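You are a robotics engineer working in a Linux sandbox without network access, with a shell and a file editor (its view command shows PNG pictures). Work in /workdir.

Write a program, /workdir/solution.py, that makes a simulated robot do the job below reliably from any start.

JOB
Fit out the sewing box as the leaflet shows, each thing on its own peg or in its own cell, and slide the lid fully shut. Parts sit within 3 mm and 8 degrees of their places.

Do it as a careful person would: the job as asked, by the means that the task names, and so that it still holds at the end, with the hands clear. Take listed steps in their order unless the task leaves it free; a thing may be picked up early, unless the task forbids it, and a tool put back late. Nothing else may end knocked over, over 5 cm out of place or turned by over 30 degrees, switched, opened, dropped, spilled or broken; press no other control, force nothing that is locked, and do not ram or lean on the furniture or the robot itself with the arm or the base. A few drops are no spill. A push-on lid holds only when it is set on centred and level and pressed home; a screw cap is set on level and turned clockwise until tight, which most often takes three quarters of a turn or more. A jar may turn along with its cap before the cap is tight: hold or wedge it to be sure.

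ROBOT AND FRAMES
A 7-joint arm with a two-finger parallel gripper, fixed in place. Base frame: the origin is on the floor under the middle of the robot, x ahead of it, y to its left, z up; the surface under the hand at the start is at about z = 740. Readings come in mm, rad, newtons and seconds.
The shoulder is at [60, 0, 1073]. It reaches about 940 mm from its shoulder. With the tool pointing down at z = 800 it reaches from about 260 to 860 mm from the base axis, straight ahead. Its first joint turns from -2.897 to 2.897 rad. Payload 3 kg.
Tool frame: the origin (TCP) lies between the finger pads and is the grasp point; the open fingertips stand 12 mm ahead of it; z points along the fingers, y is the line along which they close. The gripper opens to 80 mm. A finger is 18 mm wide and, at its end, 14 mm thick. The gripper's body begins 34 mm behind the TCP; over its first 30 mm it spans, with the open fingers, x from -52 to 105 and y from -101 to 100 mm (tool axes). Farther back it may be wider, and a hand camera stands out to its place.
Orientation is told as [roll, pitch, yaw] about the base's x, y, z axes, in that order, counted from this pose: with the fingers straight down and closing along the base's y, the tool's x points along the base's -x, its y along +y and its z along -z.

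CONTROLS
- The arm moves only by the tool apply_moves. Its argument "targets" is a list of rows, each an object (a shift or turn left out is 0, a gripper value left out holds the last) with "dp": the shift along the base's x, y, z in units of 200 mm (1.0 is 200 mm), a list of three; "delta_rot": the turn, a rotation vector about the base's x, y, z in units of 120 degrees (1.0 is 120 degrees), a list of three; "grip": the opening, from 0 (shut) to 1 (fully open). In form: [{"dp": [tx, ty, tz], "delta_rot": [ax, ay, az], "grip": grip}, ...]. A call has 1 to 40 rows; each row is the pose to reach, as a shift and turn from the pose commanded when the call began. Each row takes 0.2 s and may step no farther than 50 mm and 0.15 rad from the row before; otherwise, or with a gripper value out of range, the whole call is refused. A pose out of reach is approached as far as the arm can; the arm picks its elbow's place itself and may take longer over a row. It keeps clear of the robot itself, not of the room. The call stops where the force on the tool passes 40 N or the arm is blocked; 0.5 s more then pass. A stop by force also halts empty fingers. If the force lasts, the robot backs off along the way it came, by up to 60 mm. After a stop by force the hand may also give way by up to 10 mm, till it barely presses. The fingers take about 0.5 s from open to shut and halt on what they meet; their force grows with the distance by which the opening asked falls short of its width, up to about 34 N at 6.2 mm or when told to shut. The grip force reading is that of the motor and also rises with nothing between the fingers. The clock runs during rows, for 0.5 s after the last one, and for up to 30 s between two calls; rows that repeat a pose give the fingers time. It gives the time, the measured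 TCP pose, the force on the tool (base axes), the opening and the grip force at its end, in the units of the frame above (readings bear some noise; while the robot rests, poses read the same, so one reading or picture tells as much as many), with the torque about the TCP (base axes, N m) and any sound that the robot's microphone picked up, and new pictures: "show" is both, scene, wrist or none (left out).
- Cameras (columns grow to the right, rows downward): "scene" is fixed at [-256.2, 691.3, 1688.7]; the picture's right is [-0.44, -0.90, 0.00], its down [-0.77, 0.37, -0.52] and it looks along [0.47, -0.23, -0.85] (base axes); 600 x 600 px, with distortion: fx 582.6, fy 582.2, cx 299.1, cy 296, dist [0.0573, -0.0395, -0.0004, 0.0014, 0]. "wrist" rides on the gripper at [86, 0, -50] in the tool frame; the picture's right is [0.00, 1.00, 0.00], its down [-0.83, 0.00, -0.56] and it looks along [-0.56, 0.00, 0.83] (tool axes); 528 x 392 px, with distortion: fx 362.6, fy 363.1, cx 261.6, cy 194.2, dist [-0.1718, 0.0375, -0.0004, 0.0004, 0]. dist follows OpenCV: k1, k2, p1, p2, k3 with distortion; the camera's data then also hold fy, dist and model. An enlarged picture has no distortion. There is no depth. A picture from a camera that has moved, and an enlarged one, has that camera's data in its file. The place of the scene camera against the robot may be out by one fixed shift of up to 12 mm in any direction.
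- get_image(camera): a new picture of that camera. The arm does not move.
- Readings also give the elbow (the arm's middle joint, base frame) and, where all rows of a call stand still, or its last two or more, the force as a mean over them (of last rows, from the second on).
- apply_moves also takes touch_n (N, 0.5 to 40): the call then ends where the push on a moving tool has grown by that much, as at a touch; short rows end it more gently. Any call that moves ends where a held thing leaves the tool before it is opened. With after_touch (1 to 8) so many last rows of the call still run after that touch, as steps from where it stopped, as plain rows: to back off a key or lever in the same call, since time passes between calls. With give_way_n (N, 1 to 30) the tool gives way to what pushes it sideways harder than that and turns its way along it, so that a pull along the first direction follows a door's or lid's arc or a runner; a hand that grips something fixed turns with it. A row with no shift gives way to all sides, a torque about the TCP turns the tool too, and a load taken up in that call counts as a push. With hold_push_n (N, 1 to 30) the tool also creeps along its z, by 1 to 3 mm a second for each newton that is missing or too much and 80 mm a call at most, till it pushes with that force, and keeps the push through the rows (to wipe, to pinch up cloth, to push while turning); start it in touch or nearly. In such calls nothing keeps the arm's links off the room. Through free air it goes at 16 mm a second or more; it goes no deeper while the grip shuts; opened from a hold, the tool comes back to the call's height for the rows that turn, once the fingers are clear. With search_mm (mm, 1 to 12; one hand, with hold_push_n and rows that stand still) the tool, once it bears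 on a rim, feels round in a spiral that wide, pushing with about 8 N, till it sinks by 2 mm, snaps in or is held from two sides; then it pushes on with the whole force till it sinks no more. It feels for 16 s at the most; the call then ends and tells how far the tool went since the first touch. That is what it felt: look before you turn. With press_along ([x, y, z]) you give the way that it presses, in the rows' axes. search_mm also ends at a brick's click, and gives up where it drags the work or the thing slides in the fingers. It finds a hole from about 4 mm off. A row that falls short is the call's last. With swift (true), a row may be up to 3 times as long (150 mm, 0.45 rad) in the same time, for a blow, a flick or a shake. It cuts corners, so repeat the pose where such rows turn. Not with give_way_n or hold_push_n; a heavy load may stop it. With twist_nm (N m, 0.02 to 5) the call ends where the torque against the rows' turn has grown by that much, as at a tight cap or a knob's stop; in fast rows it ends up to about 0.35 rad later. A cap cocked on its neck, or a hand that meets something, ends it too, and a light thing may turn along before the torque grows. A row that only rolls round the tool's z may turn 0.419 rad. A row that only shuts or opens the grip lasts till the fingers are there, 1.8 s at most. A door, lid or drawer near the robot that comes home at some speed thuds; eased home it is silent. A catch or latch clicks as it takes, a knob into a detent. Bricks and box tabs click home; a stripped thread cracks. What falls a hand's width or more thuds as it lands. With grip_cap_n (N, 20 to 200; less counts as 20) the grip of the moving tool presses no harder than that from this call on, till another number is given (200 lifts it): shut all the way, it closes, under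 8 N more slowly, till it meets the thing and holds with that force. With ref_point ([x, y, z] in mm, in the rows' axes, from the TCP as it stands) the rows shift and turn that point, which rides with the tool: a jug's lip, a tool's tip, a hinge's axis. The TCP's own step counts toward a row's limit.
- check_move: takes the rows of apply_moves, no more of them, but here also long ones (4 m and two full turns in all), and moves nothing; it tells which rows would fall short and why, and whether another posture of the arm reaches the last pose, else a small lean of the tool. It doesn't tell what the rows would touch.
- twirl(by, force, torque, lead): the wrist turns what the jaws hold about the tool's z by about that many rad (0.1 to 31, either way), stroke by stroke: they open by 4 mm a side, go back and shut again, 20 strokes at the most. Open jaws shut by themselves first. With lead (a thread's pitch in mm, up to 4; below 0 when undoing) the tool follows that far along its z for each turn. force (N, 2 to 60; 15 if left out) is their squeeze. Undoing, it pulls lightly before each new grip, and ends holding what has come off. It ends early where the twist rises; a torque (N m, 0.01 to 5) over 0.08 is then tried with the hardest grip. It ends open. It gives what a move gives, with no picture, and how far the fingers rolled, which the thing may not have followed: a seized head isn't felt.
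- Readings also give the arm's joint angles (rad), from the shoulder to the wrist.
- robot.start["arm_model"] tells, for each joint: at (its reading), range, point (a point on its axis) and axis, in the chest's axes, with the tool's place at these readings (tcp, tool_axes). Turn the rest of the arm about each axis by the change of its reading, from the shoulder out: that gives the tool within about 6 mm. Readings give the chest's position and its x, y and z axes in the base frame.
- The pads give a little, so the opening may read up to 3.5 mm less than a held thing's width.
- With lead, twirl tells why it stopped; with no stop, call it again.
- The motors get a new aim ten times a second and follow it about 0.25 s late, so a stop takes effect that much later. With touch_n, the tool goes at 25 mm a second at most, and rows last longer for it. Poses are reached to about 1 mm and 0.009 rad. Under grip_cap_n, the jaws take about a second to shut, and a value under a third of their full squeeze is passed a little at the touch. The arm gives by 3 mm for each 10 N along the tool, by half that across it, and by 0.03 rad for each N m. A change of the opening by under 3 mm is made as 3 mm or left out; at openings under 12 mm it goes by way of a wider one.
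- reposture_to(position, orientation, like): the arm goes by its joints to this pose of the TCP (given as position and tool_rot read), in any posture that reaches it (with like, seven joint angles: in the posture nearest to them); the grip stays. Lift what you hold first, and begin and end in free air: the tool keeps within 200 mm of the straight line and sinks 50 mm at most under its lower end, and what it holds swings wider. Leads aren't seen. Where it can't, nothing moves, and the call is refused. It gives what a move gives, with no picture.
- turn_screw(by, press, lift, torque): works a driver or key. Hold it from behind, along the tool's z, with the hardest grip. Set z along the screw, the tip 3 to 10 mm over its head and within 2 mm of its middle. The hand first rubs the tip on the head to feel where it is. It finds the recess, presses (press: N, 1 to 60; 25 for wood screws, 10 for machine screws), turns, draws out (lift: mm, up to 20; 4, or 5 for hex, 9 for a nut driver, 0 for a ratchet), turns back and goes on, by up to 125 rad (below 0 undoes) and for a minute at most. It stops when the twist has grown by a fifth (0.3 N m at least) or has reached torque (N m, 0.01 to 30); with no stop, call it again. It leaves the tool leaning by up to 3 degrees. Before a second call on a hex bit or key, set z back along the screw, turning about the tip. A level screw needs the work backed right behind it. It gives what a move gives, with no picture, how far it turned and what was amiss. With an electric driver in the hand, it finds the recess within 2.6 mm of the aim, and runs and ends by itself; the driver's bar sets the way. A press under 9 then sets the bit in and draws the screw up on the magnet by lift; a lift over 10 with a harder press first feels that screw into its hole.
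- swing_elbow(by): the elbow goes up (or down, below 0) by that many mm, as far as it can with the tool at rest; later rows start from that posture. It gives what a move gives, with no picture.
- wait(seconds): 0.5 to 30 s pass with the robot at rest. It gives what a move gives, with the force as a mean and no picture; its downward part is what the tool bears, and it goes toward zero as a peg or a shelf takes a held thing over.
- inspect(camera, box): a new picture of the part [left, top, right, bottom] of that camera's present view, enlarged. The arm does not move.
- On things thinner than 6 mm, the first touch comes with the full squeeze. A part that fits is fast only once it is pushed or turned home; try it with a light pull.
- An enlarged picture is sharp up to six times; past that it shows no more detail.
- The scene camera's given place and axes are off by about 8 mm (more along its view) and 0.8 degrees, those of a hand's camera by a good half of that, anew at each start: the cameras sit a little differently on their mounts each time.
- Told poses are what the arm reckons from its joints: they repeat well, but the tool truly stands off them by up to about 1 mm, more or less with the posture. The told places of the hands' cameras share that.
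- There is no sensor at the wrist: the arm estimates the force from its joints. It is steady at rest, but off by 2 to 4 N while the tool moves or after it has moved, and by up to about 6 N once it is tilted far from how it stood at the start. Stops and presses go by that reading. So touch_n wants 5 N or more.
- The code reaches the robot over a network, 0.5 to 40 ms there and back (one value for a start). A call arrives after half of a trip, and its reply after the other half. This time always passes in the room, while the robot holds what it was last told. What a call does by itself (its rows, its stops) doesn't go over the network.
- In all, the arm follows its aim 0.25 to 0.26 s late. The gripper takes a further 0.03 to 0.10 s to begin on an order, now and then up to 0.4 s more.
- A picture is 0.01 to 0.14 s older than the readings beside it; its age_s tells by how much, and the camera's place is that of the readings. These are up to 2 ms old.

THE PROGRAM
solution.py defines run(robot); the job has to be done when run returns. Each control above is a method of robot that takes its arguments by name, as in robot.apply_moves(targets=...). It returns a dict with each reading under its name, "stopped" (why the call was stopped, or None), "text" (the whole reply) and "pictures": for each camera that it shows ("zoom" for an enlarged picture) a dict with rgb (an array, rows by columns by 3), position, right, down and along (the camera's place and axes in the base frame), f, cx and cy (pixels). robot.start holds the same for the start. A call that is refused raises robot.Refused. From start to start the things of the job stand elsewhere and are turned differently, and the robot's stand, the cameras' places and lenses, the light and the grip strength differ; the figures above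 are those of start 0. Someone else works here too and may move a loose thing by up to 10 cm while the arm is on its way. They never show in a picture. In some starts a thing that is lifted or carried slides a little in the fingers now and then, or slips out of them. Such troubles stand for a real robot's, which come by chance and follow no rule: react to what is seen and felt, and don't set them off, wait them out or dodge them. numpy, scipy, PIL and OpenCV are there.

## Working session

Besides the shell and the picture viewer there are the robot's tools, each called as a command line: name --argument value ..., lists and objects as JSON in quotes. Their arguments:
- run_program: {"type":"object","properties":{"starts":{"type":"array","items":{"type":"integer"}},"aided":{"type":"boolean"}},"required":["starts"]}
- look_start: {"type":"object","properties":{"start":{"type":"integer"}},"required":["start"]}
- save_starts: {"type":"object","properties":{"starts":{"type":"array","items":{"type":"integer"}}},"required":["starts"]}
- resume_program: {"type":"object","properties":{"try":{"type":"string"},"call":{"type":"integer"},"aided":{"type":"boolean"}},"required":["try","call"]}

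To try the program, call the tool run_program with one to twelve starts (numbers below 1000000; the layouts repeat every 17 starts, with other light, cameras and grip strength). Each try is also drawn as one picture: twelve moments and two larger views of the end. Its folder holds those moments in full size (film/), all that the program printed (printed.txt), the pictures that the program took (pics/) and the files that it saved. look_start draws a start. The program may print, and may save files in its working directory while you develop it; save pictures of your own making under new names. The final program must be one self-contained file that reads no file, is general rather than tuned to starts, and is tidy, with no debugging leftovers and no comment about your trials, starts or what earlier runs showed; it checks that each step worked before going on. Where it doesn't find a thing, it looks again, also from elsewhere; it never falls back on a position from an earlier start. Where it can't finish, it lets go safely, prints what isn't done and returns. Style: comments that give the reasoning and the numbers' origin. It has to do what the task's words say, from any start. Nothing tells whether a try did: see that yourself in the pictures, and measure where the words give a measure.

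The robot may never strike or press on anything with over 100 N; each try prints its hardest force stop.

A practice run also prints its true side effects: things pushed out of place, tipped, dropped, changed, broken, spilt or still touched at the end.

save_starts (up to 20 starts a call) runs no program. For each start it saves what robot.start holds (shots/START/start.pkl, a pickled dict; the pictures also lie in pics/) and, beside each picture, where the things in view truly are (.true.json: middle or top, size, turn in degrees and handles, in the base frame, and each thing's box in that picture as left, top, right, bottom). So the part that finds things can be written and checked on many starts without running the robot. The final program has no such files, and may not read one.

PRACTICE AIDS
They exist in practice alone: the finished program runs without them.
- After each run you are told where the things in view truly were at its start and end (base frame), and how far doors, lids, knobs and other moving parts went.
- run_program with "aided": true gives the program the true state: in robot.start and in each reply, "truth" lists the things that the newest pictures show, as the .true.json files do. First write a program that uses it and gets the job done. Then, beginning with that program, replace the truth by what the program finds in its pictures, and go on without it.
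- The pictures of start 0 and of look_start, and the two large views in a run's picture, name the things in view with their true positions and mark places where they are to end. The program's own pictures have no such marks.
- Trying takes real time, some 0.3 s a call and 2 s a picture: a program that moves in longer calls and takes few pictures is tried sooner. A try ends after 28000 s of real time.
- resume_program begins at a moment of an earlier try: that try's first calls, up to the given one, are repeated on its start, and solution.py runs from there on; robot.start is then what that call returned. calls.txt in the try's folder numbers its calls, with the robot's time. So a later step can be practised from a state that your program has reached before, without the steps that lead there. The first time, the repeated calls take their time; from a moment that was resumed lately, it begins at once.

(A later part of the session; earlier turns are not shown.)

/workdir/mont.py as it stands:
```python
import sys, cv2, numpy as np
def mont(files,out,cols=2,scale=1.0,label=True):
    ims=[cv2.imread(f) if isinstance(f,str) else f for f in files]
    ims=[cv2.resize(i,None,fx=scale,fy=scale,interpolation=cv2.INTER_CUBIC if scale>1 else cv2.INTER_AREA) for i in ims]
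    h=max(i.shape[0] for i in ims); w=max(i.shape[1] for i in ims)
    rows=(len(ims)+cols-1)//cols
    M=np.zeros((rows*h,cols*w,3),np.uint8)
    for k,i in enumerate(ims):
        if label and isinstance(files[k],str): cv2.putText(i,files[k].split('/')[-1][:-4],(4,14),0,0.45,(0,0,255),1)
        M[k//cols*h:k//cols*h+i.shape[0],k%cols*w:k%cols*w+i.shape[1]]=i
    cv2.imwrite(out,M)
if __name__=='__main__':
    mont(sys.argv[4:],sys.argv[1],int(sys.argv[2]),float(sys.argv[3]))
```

View /workdir/v/a.png

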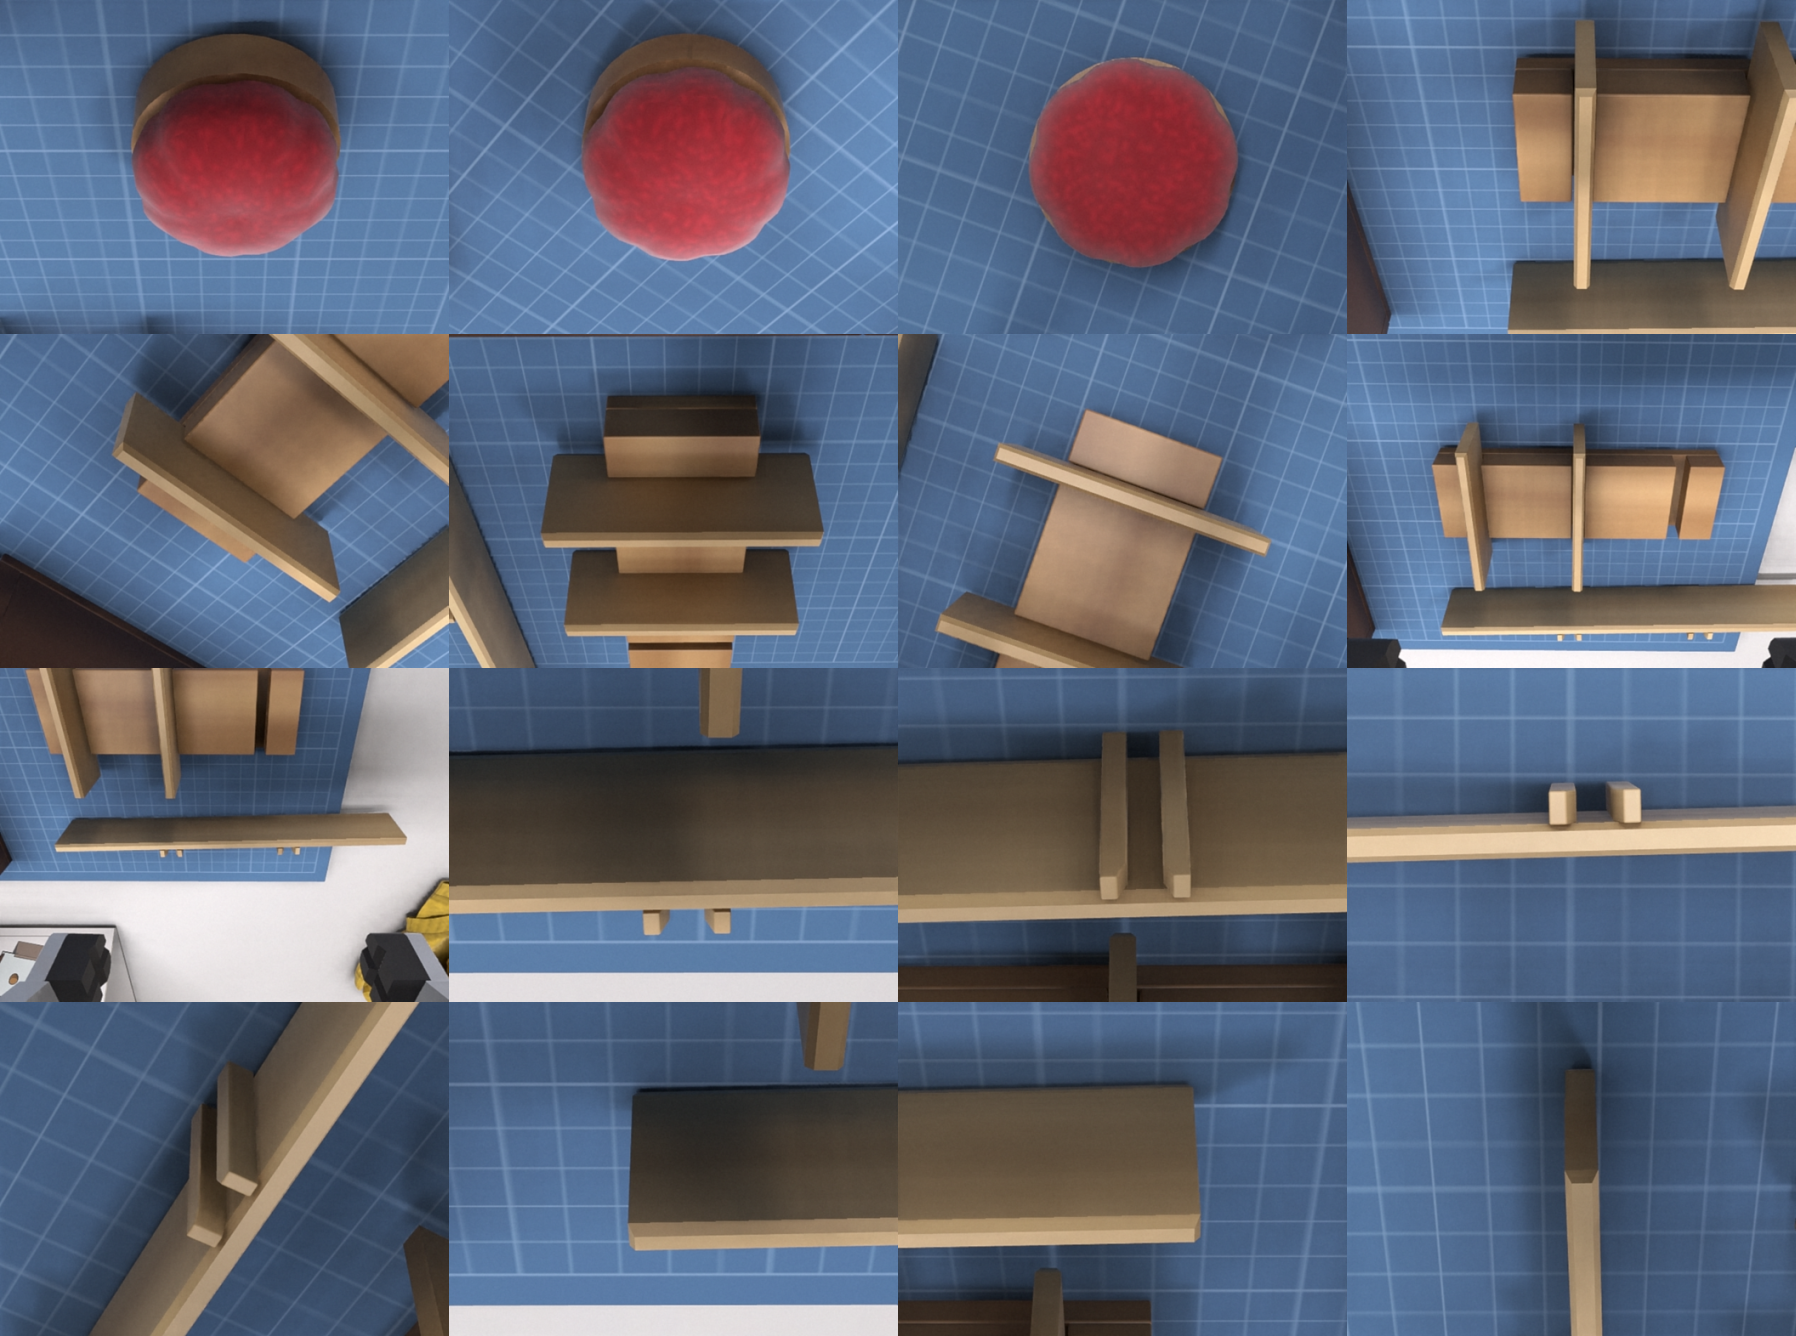

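View /workdir/v/b.png

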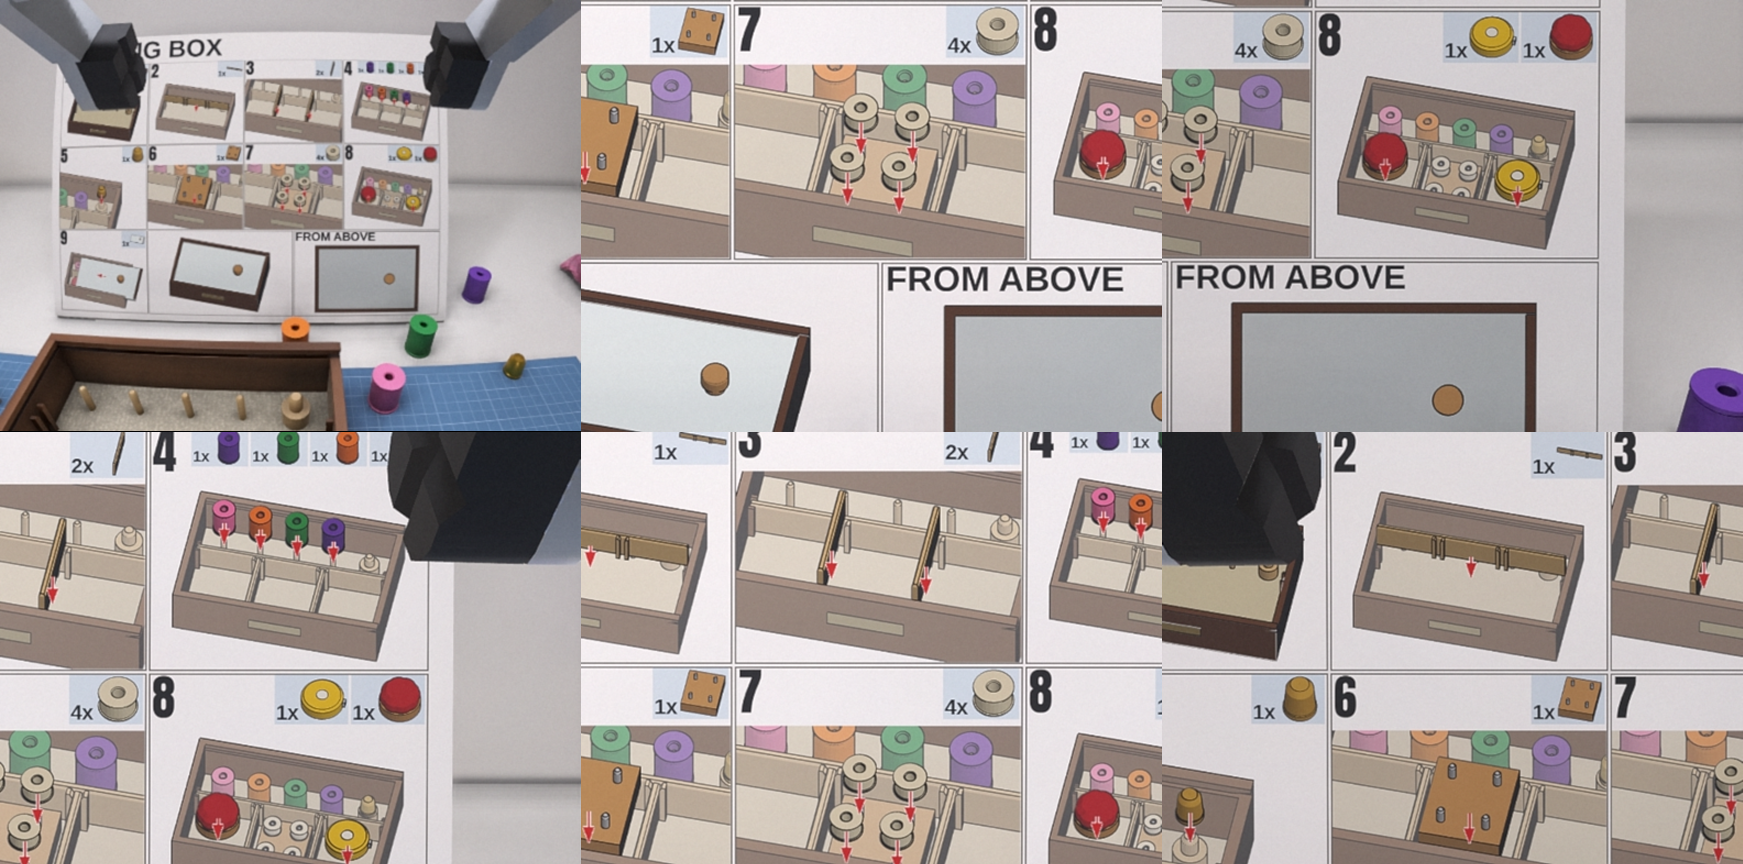

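```bash
cd /workdir; ls; ls runs; cat exp/base.py; cat meas/eng.py; cat meas/box.py; cat meas/ld.py
```

```text
exp
meas
mont.py
pics
runs
shots
solution.py
start0
v
002_start1
003_start0
004_start0
005_start0
006_start0
007_start0
008_start0
009_start15
import numpy as np, pickle, time
from scipy.spatial.transform import Rotation as Rot
R0=np.diag([-1.,1,-1])
def ori(yaw,pitch=0,roll=0):
    return Rot.from_euler('xyz',[roll,pitch,yaw],degrees=True).as_matrix()@R0
class A:
    def __init__(s,robot):
        s.r=robot; s.log=[]; s.upd(robot.start)
    def upd(s,r):
        if 'position' in r:
            s.last=r; s.p=np.array(r['position'],float); s.R=Rot.from_euler('xyz',r['tool_rot']).as_matrix()@R0
        for c,pic in r.get('pictures',{}).items():
            s.log.append((c,pic,s.p.copy(),s.R.copy(),s.last['gripper_width']))
        return r
    def go(s,q,R=None,grip=None,hold=0,step=45,**k):
        R=s.R if R is None else R
        q=np.array(q,float); rv=Rot.from_matrix(R@s.R.T).as_rotvec()
        n=int(max(np.linalg.norm(q-s.p)/step,np.linalg.norm(rv)/0.14))+1
        rows=[{'dp':list((q-s.p)*i/n/200),'delta_rot':list(rv*i/n/np.radians(120))} for i in range(1,n+1)]
        rows+=[dict(rows[-1])]*hold
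        if grip is not None:
            for r in rows: r['grip']=grip/80
        r=s.upd(s.r.apply_moves(targets=rows,**k))
        s.err=(np.round(s.p-q,2),np.round(Rot.from_matrix(s.R@R.T).as_rotvec()*1000,1))
        return r
    def look(s,pt,yaw,pitch,d,**k):
        R=ori(yaw,pitch); cam=np.array(pt)-R@np.array([-.5623,0,.827])*d
        return s.go(cam-R@np.array([85.5,0,-50]),R,hold=2,**k)
    def zoom(s,pt,half,cam='wrist'):
        if cam=='wrist':
            c=s.p+s.R@np.array([85.5,0,-50]); M=s.R@np.array([[0,1,0],[-.827,0,-.5623],[-.5623,0,.827]]).T; P=s.r.start['pictures']['wrist']
        else:
            P=s.r.start['pictures']['scene']; c=P['position']; M=np.array([P['right'],P['down'],P['along']]).T
        x=(np.array(pt)-c)@M; u=x[:2]/x[2]; u=u*(1+P['dist'][0]*u@u+P['dist'][1]*(u@u)**2)*P['f']+[P['cx'],P['cy']]
        h=half/x[2]*P['f']; H,W=P['rgb'].shape[:2]; hv=h*H/W
        u[0]=np.clip(u[0],h,W-h); u[1]=np.clip(u[1],hv,H-hv)
        return s.upd(s.r.inspect(camera=cam,box=[max(0,int(u[0]-h)),max(0,int(u[1]-hv)),min(W,int(u[0]+h)),min(H,int(u[1]+hv))]))
    def pic(s,cam='wrist'): return s.upd(s.r.get_image(camera=cam))
    def save(s): pickle.dump(s.log,open('log.pkl','wb'))
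    def fly(s,p,yaw,pitch=0,roll=0,**k):
        """yaw is unwrapped by the caller; s.ypr holds the last"""
        y0=np.array(getattr(s,'ypr',(0,0,0)),float); y1=np.array([yaw,pitch,roll],float); p=np.array(p,float)
        n=int(max(np.linalg.norm(p-s.p)/45,np.abs(y1-y0).sum()/7))+1; p0=s.p.copy()
        for a in range(0,n,36):
            rows=[]
            for i in range(a+1,min(n,a+36)+1):
                R=ori(*(y0+(y1-y0)*i/n)); q=p0+(p-p0)*i/n
                rows.append({'dp':list((q-s.p)/200),'delta_rot':list(Rot.from_matrix(R@s.R.T).as_rotvec()/np.radians(120))})
            r=s.upd(s.r.apply_moves(targets=rows,**k))
        s.ypr=y1; s.err=np.round(s.p-p,1)
        return r
import numpy as np, cv2, pickle
from scipy.spatial.transform import Rotation as Rot
np.set_printoptions(suppress=True,linewidth=200,precision=2)
def T(p=(0,0,0),rv=(0,0,0)):
    M=np.eye(4); M[:3,:3]=Rot.from_rotvec(rv).as_matrix(); M[:3,3]=p; return M
def ap(M,X): return X@M[:3,:3].T+M[:3,3]
inv=np.linalg.inv
MOUNT=np.eye(4); MOUNT[:3,:3]=Rot.from_matrix(np.array([[0,1,0],[-.827,0,-.5622],[-.5622,0,.827]]).T).as_matrix(); MOUNT[:3,3]=[86,0,-50]
class View:
    def __init__(s,pic):
        s.pic=pic; s.told=np.eye(4); s.told[:3,:3]=Rot.from_matrix(np.array([pic['right'],pic['down'],pic['along']]).T).as_matrix(); s.told[:3,3]=pic['position']
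        s.tool=s.told@inv(MOUNT)
        s.img=cv2.GaussianBlur(np.sqrt(pic['rgb'].astype(np.float32)),(0,0),0.7)
        s.f=np.array([pic['f'],pic.get('fy',pic['f'])]); s.c=np.array([pic['cx'],pic['cy']]); s.d=np.array(pic.get('dist',np.zeros(5)))
        s.h,s.w=s.img.shape[:2]
    def pix(s,Xc):
        u=Xc[:,:2]/Xc[:,2:]; r=(u*u).sum(1,keepdims=True); k1,k2,p1,p2,_=s.d; x,y=u[:,:1],u[:,1:]
        u=u*(1+k1*r+k2*r*r)+np.hstack([2*p1*x*y+p2*(r+2*x*x),p1*(r+2*y*y)+2*p2*x*y])
        return u*s.f+s.c
    def ray(s,uv):
        K=np.array([[s.f[0],0,s.c[0]],[0,s.f[1],s.c[1]],[0,0,1]])
        u=cv2.undistortPointsIter(np.array(uv,float).reshape(-1,1,2),K,s.d,None,None,(3,30,1e-9)).reshape(-1,2)
        return np.c_[u,np.ones(len(u))]
def seg(a,b,n):
    a,b=np.array(a,float),np.array(b,float); t=(np.arange(n)+.5)/n
    return np.c_[a+t[:,None]*(b-a),np.tile((b-a)/np.linalg.norm(b-a),(n,1))]
def circ(x,y,z,r,n):
    t=np.arange(n)*2*np.pi/n
    return np.c_[x+r*np.cos(t),y+r*np.sin(t),z+0*t,-np.sin(t),np.cos(t),0*t]
def sil(x,y,z0,z1,r0,r1,eye,n):
    d=np.array([eye[0]-x,eye[1]-y]); D=np.hypot(*d); re=r0+(r1-r0)*(eye[2]-z0)/(z1-z0)
    a=np.arccos(np.clip(re/D,-1,1)); b=np.arctan2(d[1],d[0])
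    return np.vstack([seg([x+r0*np.cos(t),y+r0*np.sin(t),z0],[x+r1*np.cos(t),y+r1*np.sin(t),z1],n) for t in (b+a,b-a)])
def hidden(P,eye,solids,eps=0.6):
    d=eye-P; L=np.linalg.norm(d,axis=1); d=d/L[:,None]; d=np.where(abs(d)<1e-9,1e-9,d); out=np.zeros(len(P),bool); m=0.15
    for s in solids:
        if len(s)==6:
            lo,hi=np.array(s[0::2])+m,np.array(s[1::2])-m
            a,b=(lo-P)/d,(hi-P)/d; t0=np.minimum(a,b).max(1); t1=np.maximum(a,b).min(1)
        else:
            x,y,z0,z1,r=s; q=P[:,:2]-[x,y]; A=(d[:,:2]**2).sum(1); Bq=(q*d[:,:2]).sum(1); C=(q*q).sum(1)-(r-m)**2
            D=Bq*Bq-A*C; sq=np.sqrt(np.maximum(D,0)); a,b=(z0+m-P[:,2])/d[:,2],(z1-m-P[:,2])/d[:,2]
            t0=np.maximum((-Bq-sq)/A,np.minimum(a,b)); t1=np.minimum((-Bq+sq)/A,np.maximum(a,b))
        out|=(t1>t0+1e-6)&(t1>eps)&(t0<L)
    return out
FING=[(-12,12,39,75,-60,13),(-12,12,-75,-39,-60,13)]
def match(v,uv,nr,r,thr=0.12):
    k=np.arange(-r-2,r+2.01,0.5); tg=np.c_[-nr[:,1],nr[:,0]]
    prof=0
    for o in (-1.5,0,1.5):
        m=(uv[:,None]+nr[:,None]*k[None,:,None]+o*tg[:,None]).astype(np.float32)
        prof=prof+cv2.remap(v.img,m[...,0],m[...,1],cv2.INTER_LINEAR,borderMode=cv2.BORDER_REPLICATE)/3
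    g=np.linalg.norm(prof[:,2:]-prof[:,:-2],axis=2); k=k[1:-1]
    pk=(g[:,1:-1]>=g[:,:-2])&(g[:,1:-1]>g[:,2:])
    sc=np.where(pk,g[:,1:-1]*np.exp(-.5*(k[1:-1]/r)**2),0); i=sc.argmax(1)+1; j=np.arange(len(g))
    a,b,c=g[j,i-1],g[j,i],g[j,i+1]
    return k[i]+0.5*0.5*(a-c)/np.minimum(a-2*b+c,-1e-6), np.where((sc.max(1)>thr),b,0)
def fit(views,model,par,free,radii,verbose=True,extra=None,fing=True):
    """model(par,eye)->(edges,solids); par has x,y,z,rx,ry,rz & he0..5"""
    par=dict(par)
    def frames(p,v):
        cam=v.told@T([p['h0'],p['h1'],p['h2']],np.array([p['h3'],p['h4'],p['h5']])/1000)
        obj=T([p['x'],p['y'],p['z']],[0,0,np.radians(p['yaw'])])@T(rv=np.radians([p.get('rx',0),p.get('ry',0),0]))
        if p.get('intool'): obj=v.tool@obj
        return inv(cam)@obj,obj
    for r in radii:
        data=[]
        for v in views:
            M,obj=frames(par,v); eye=inv(M)[:3,3]; E,S=model(par,eye); Xc=ap(M,E[:,:3])
            uv=v.pix(Xc); tg=v.pix(ap(M,E[:,:3]+0.1*E[:,3:]))-uv; tg/=np.linalg.norm(tg,axis=1,keepdims=True)+1e-9; nr=np.c_[tg[:,1],-tg[:,0]]
            ok=(Xc[:,2]>20)&(abs(Xc[:,0]/Xc[:,2])<1.1)&(abs(Xc[:,1]/Xc[:,2])<.9)&(uv[:,0]>4)&(uv[:,1]>4)&(uv[:,0]<v.w-5)&(uv[:,1]<v.h-5)&~hidden(E[:,:3],eye,S)
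            if fing: ok&=~hidden(ap(inv(v.tool)@obj,E[:,:3]),ap(inv(v.tool)@obj,eye),FING)
            idx=np.where(ok)[0]; v.drawn=uv[idx]
            if len(idx)==0: continue
            rr=max(1.2,r*v.f[0]/np.median(Xc[idx,2]))
            off,st=match(v,uv[idx],nr[idx],rr); g=st>0; idx=idx[g]
            data.append((v,idx,nr[idx],uv[idx]+nr[idx]*off[g,None],rr,np.minimum(st[g],0.6)))
        def res(p):
            out=[]
            for v,idx,nr,tar,rr,st in data:
                M,_=frames(p,v); E,_=model(p,inv(M)[:3,3])
                out.append(((v.pix(ap(M,E[idx,:3]))-tar)*nr).sum(1))
            return np.concatenate(out)
        sc=np.concatenate([np.full(len(d[1]),d[4]/2) for d in data]); st=np.concatenate([d[5] for d in data])
        r0=res(par); J=np.array([(res({**par,k:par[k]+0.01})-r0)/0.01 for k in free]).T; d=np.zeros(len(free))
        for it in range(8):
            e=r0+J@d; w=st/(1+(e/sc)**2)**2; H=(J*w[:,None]).T@J+1e-3*np.eye(len(free)); d=-np.linalg.solve(H,(J*w[:,None]).T@r0)
        for k,x in zip(free,d): par[k]+=x
        if verbose: print(r,len(e),'mad px',round(np.median(abs(e)),3),'step',round(abs(d).max(),2))
    sd=np.sqrt(np.diag(inv(H)))*np.median(abs(e))*1.5
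    print(', '.join(f'{k}={par[k]:.2f}' for k in free))
    return par
def draw(v,scale=1):
    im=cv2.resize(v.pic['rgb'][:,:,::-1],None,fx=scale,fy=scale,interpolation=cv2.INTER_CUBIC)
    for u in v.drawn: cv2.circle(im,tuple(np.round(((u+.5)*scale-.5)*16).astype(int)),10,(0,255,0),-1,cv2.LINE_AA,4)
    return im
from eng import *
import sys; sys.path.insert(0,'/workdir')
from mont import mont
def boxm(p,eye):
    g=lambda k:p[k]; L,W,l,w,H,F,Hl=map(g,'L W l w H F Hl'.split()); E=[]
    for s in (-1,1):
        E+=[seg([-L+2,s*W,H],[L-2,s*W,H],40),seg([-l+2,s*w,H],[L-2,s*w,H],40),seg([-l+2,s*w,F],[l-2,s*w,F],40),seg([s*l,-w+2,F],[s*l,w-2,F],25),seg([L,s*w,H],[L,s*W,H],3)]
        if p['fine']: E+=[seg([-l+2,s*w,p['g0']],[l-2,s*w,p['g0']],30),seg([-l+2,s*w,p['g1']],[l-2,s*w,p['g1']],30)]
    E+=[seg([-L,-W+2,H],[-L,W-2,H],25),seg([-l,-w+2,H],[-l,w-2,H],25),seg([L,-w+2,Hl],[L,w-2,Hl],25),seg([l,-w+2,Hl],[l,w-2,Hl],25)]
    S=[(-L,L,w,W,0,H),(-L,L,-W,-w,0,H),(-L,-l,-W,W,0,H),(l,L,-W,W,0,Hl)]
    if p['fine']:
        for i in range(4):
            x,y=p[f'px{i}'],p['py']; E+=[sil(x,y,F+3,p['ph']-4,p['pr'],p['pr'],eye,6),circ(x,y,p['ph'],p['pt'],12)]; S+=[(x,y,F,p['ph']-2,p['pr'])]
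        x,y=p['tx'],p['ty']
        E+=[sil(x,y,F+2,p['th0'],p['tr0'],p['tr0'],eye,5),circ(x,y,p['th0'],p['tr0'],24),sil(x,y,p['th0']+1,p['th1']-4,p['tr1'],p['tr1'],eye,5),circ(x,y,p['th1'],p['tr2'],14)]
        S+=[(x,y,F,p['th0'],p['tr0']),(x,y,F,p['th1']-2,p['tr1'])]
        rh,rd=p['rh'],p['rd']
        for s in (-1,1):
            for t in (-1,1):
                a,b=sorted([p['ry0']+t*p['ri'],p['ry0']+t*p['ro']]); x=s*(l-rd)
                E+=[seg([x,a,F+1],[x,a,rh-5],8),seg([x,b,F+1],[x,b,rh-5],8),seg([x,a,F],[x,b,F],2),seg([x,p['ry0']+t*p['ro'],rh],[s*l,p['ry0']+t*p['ro'],rh],2),seg([x,p['ry0']+t*p['rt'],rh],[s*l,p['ry0']+t*p['rt'],rh],2),seg([x,p['ry0']+t*p['rt'],rh],[x,p['ry0']+t*p['ro'],rh],2)]
                S+=[(*sorted([x,s*l]),a,b,F,rh-3)]
                a,b=sorted([s*p['sx']+t*p['si'],s*p['sx']+t*p['so']]); y=-w+p['sd']
                E+=[seg([a,y,F+1],[a,y,rh-5],8),seg([b,y,F+1],[b,y,rh-5],8),seg([a,y,F],[b,y,F],2)]
                S+=[(a,b,-w,y,F,rh-3)]
    return np.vstack(E),S
if __name__=='__main__':
    Lg=pickle.load(open('/workdir/runs/004_start0/log.pkl','rb'))
    V=[View(p) for c,p,*_ in Lg[2:]]; Wd=[v for v in V if v.f[0]<400]; Z=[v for v in V if v.f[0]>400]
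    par=dict(x=352,y=571,z=749,yaw=-45,h0=0,h1=0,h2=0,h3=0,h4=0,h5=0,L=118,W=75.5,l=110,w=67.5,H=59,F=6,Hl=51,fine=0)
    HE=['h0','h1','h2','h3','h4','h5']
    par=fit(Wd,boxm,par,HE,[6,5,4,3,3,2])
    par=fit(Wd,boxm,par,HE+['x','y','z','yaw','F','Hl'],[3,2,2,1,1])
    par=fit(V,boxm,par,HE+['x','y','z','yaw','F','Hl','L','W','l','w'],[2,1,1,.5,.5])
    pickle.dump(par,open('box0.pkl','wb'))
    mont([draw(v) for v in Wd[:3]+Z[:3]],'/workdir/v/a.png',3,1)
import pickle
def load(run):
    L=pickle.load(open(f'/workdir/runs/{run}/log.pkl','rb')); D={}; n='start'
    for c,p,*r in L:
        if c=='name': n=p
        else: D.setdefault(n,[]).append(p)
    return D
```

```bash
cd /workdir; cat shots/0/pics/000_scene.true.json | head -c 5000; echo; head -60 v/list.txt
```

```text
{"time_s": 0.0, "things": [{"name": "walnut sewing box", "centre": [352.0, 571.0, 778.0], "size": [236.0, 151.0, 59.0], "yaw": -45.0, "tilt": 0, "foot_top_z": [749.0, 808.0], "box": [150, 204, 278, 343]}, {"name": "long divider", "centre": [45.0, 808.0, 757.0], "size": [219.0, 10.0, 34.0], "yaw": -136.0, "tilt": 0, "foot_top_z": [740.0, 774.0], "box": [87, 452, 219, 510]}, {"name": "short divider", "centre": [147.0, 719.0, 772.0], "size": [79.0, 5.0, 34.0], "yaw": 45.0, "tilt": 0, "foot_top_z": [755.0, 789.0], "box": [157, 387, 206, 410]}, {"name": "short divider", "centre": [183.0, 684.0, 772.0], "size": [79.0, 5.0, 34.0], "yaw": 45.0, "tilt": 0, "foot_top_z": [755.0, 789.0], "box": [170, 361, 217, 383]}, {"name": "pink silk reel", "centre": [584.0, 426.0, 766.0], "size": [26.0, 25.0, 34.0], "yaw": -177.0, "tilt": 0, "foot_top_z": [749.0, 783.0], "box": [234, 156, 248, 176]}, {"name": "orange silk reel", "centre": [483.0, 467.0, 766.0], "size": [26.0, 25.0, 34.0], "yaw": 160.0, "tilt": 0, "foot_top_z":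 [749.0, 783.0], "box": [235, 196, 250, 217]}, {"name": "green silk reel", "centre": [521.0, 532.0, 766.0], "size": [26.0, 25.0, 34.0], "yaw": 132.0, "tilt": 0, "foot_top_z": [749.0, 783.0], "box": [198, 193, 213, 210]}, {"name": "purple silk reel", "centre": [556.0, 488.0, 766.0], "size": [26.0, 25.0, 34.0], "yaw": 133.0, "tilt": 0, "foot_top_z": [749.0, 783.0], "box": [213, 175, 227, 195]}, {"name": "brass thimble", "centre": [694.0, 485.0, 750.0], "size": [18.0, 17.0, 21.0], "yaw": -154.0, "tilt": 0, "foot_top_z": [740.0, 761.0], "box": [194, 141, 203, 153]}, {"name": "bobbin block", "centre": [44.0, 526.0, 763.0], "size": [56.0, 66.0, 29.0], "yaw": -111.0, "tilt": 0, "foot_top_z": [749.0, 778.0], "box": [296, 384, 333, 428]}, {"name": "cream bobbin", "centre": [477.0, 342.0, 755.0], "size": [20.0, 20.0, 12.0], "yaw": -30.0, "tilt": 0, "foot_top_z": [749.0, 760.0], "box": [294, 185, 304, 197]}, {"name": "cream bobbin", "centre": [364.0, 229.0, 755.0], "size": [20.0, 20.0, 12.0], "yaw": -158.0, "tilt": 0, "foot_top_z": [749.0, 760.0], "box": [369, 205, 379, 216]}, {"name": "cream bobbin", "centre": [277.0, 282.0, 755.0], "size": [20.0, 20.0, 12.0], "yaw": 14.0, "tilt": 0, "foot_top_z": [749.0, 760.0], "box": [366, 245, 378, 257]}, {"name": "cream bobbin", "centre": [321.0, 257.0, 755.0], "size": [20.0, 20.0, 12.0], "yaw": 167.0, "tilt": 0, "foot_top_z": [749.0, 760.0], "box": [367, 224, 378, 236]}, {"name": "red pincushion", "centre": [-68.0, 618.0, 767.0], "size": [50.0, 50.0, 36.0], "yaw": -21.0, "tilt": 0, "foot_top_z": [749.0, 784.0], "box": [277, 476, 311, 512]}, {"name": "round tape measure", "centre": [465.0, 176.0, 758.0], "size": [50.0, 50.0, 18.0], "yaw": 50.0, "tilt": 0, "foot_top_z": [749.0, 767.0], "box": [359, 156, 384, 178]}]}
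--- 0 [444.0, 326.9, 1092.1] [0.0, 0.0, 0.0] [-256.2  691.3 1688.7] [ 0.4691 -0.2292 -0.8529] 582.6 362.6 [-0.1718  0.0375 -0.0004  0.0004  0.    ]
    walnut sewing box [352.0, 571.0, 778.0] [236.0, 151.0, 59.0] -45.0 0 [749.0, 808.0] 
    long divider [45.0, 808.0, 757.0] [219.0, 10.0, 34.0] -136.0 0 [740.0, 774.0] 
    short divider [147.0, 719.0, 772.0] [79.0, 5.0, 34.0] 45.0 0 [755.0, 789.0] 
    short divider [183.0, 684.0, 772.0] [79.0, 5.0, 34.0] 45.0 0 [755.0, 789.0] 
    pink silk reel [584.0, 426.0, 766.0] [26.0, 25.0, 34.0] -177.0 0 [749.0, 783.0] 
    orange silk reel [483.0, 467.0, 766.0] [26.0, 25.0, 34.0] 160.0 0 [749.0, 783.0] 
    green silk reel [521.0, 532.0, 766.0] [26.0, 25.0, 34.0] 132.0 0 [749.0, 783.0] 
    purple silk reel [556.0, 488.0, 766.0] [26.0, 25.0, 34.0] 133.0 0 [749.0, 783.0] 
    brass thimble [694.0, 485.0, 750.0] [18.0, 17.0, 21.0] -154.0 0 [740.0, 761.0] 
    bobbin block [44.0, 526.0, 763.0] [56.0, 66.0, 29.0] -111.0 0 [749.0, 778.0] 
    cream bobbin [477.0, 342.0, 755.0] [20.0, 20.0, 12.0] -30.0 0 [749.0, 760.0] 
    cream bobbin [364.0, 229.0, 755.0] [20.0, 20.0, 12.0] -158.0 0 [749.0, 760.0] 
    cream bobbin [277.0, 282.0, 755.0] [20.0, 20.0, 12.0] 14.0 0 [749.0, 760.0] 
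    cream bobbin [321.0, 257.0, 755.0] [20.0, 20.0, 12.0] 167.0 0 [749.0, 760.0] 
    red pincushion [-68.0, 618.0, 767.0] [50.0, 50.0, 36.0] -21.0 0 [749.0, 784.0] 
    round tape measure [465.0, 176.0, 758.0] [50.0, 50.0, 18.0] 50.0 0 [749.0, 767.0] 
--- 1 [386.6, 138.5, 1099.6] [0.0, 0.0, -0.002] [-264.   599.7 1650.1] [ 0.5206 -0.223  -0.8242] 647.7 362.6 [-0.1718  0.0375 -0.0004  0.0004  0.    ]
    walnut sewing box [390.0, 460.0, 778.0] [236.0, 151.0, 59.0] -45.0 0 [749.0, 808.0] 
    long divider [152.0, 644.0, 772.0] [219.0, 10.0, 34.0] 45.0 0 [755.0, 789.0] 
    short divider [186.0, 610.0, 772.0] [79.0, 5.0, 34.0] 45.0 0 [755.0, 789.0] 
    short divider [221.0, 575.0, 772.0] [79.0, 5.0, 34.0] 45.0 0 [755.0, 789.0] 
    pink silk reel [667.0, 254.0, 766.0] [26.0, 25.0, 34.0] -7.0 0 [749.0, 783.0] 
    orange silk reel [661.0, 353.0, 752.0] [26.0, 25.0, 34.0] 123.0 90 [735.0, 770.0] 
    green silk reel [796.0, 370.0, 757.0] [26.0, 25.0, 34.0] -94.0 0 [740.0, 774.0] 
    purple silk reel [503.0, 504.0, 757.0] [26.0, 25.0, 34.0] -151.0 0 [740.0, 774.0] 
    brass thimble [518.0, 311.0, 759.0] [18.0, 17.0, 21.0] 33.0 0 [749.0, 770.0] 
    bobbin block [146.0, 499.0, 763.0] [56.0, 66.0, 29.0] 142.0 0 [749.0, 778.0] 
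    cream bobbin [327.0, 182.0, 755.0] [20.0, 20.0, 12.0] -158.0 0 [749.0, 760.0] 
    cream bobbin [235.0, 214.0, 746.0] [20.0, 20.0, 12.0] -59.0 0 [740.0, 751.0] 
    cream bobbin [454.0, 198.0, 755.0] [20.0, 20.0, 12.0] 127.0 0 [749.0, 760.0] 
    cream bobbin [447.0, 18.0, 755.0] [20.0, 20.0, 12.0] -136.0 0 [749.0, 760.0] 
    red pincushion [22.0, 598.0, 767.0] [50.0, 50.0, 36.0] -75.0 0 [749.0, 785.0] 
    round tape measure [471.0, 132.0, 758.0] [50.0, 50.0, 18.0] 53.0 0 [749.0, 767.0] 
--- 2 [196.7, 361.5, 1042.9] [0.0, 0.0, 0.0] [-683.5  722.8 1701.3] [ 0.7327 -0.2331 -0.6394] 785.2 362.6 [-0.1718  0.0375 -0.0004  0.0004  0.    ]
    walnut sewing box [460.0, 531.0, 778.0] [236.0, 151.0, 59.0] -45.0 0 [749.0, 808.0] 
    long divider [190.0, 725.0, 766.0] [219.0, 10.0, 34.0] -115.0 0 [749.0, 783.0] 
    short divider [257.0, 681.0, 772.0] [79.0, 5.0, 34.0] 45.0 0 [755.0, 789.0] 
    short divider [292.0, 646.0, 772.0] [79.0, 5.0, 34.0] 45.0 0 [755.0, 789.0] 
    pink silk reel [601.0, 341.0, 766.0] [26.0, 25.0, 34.0] 157.0 0 [749.0, 783.0] 
    orange silk reel [786.0, 407.0, 757.0] [26.0, 25.0, 34.0] 26.0 0 [740.0, 774.0] 
    green silk reel [634.0, 424.0, 766.0] [26.0, 25.0, 34.0] -128.0 0 [749.0, 783.0] 
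    purple silk reel [649.0, 475.0, 766.0] [26.0, 25.0, 34.0] -148.0 0 [749.0, 783.0] 
    brass thimble [737.0, 471.0, 750.0] [18.0, 17.0, 21.0] 13.0 0 [740.0, 761.0] 
    bobbin block [156.0, 537.0, 763.0] [56.0, 66.0, 29.0] -154.0 0 [749.0, 778.0] 
    cream bobbin [270.0, 540.0, 755.0] [20.0, 20.0, 12.0] -18.0 0 [749.0, 760.0] 
    cream bobbin [535.0, 257.0, 755.0] [20.0, 20.0, 12.0] 69.0 0 [749.0, 760.0] 
    cream bobbin [372.0, 210.0, 749.0] [20.0, 20.0, 12.0] -43.0 90 [736.0, 763.0] 
    cream bobbin [534.0, 364.0, 755.0] [20.0, 20.0, 12.0] 71.0 0 [749.0, 760.0] 
    red pincushion [66.0, 630.0, 767.0] [50.0, 50.0, 36.0] 153.0 0 [749.0, 784.0] 
    round tape measure [421.0, 259.0, 758.0] [50.0, 50.0, 18.0] 40.0 0 [749.0, 767.0] 
--- 3 [425.5, 326.2, 1040.6] [0.0, 0.0, 0.0] [-690.8  699.4 1679.9] [ 0.7629 -0.1784 -0.6213] 801.7 362.6 [-0.1718  0.0375 -0.0004  0.0004  0.    ]
    walnut sewing box [460.0, 531.0, 778.0] [236.0, 151.0, 59.0] -45.0 0 [749.0, 808.0] 
    long divider [223.0, 715.0, 772.0] [219.0, 10.0, 34.0] 45.0 0 [755.0, 789.0] 
    short divider [257.0, 681.0, 772.0] [79.0, 5.0, 34.0] 45.0 0 [755.0, 789.0] 
    short divider [292.0, 646.0, 772.0] [79.0, 5.0, 34.0] 45.0 0 [755.0, 789.0] 
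    pink silk reel [588.0, 574.0, 757.0] [26.0, 25.0, 34.0] 151.0 0 [740.0, 774.0] 
    orange silk reel [720.0, 455.0, 757.0] [26.0, 25.0, 34.0] -47.0 0 [740.0, 774.0] 
    green silk reel [787.0, 360.0, 757.0] [26.0, 25.0, 34.0] -32.0 0 [740.0, 774.0] 
    purple silk reel [551.0, 620.0, 752.0] [26.0, 25.0, 34.0] -37.0 90 [735.0, 770.0] 
```

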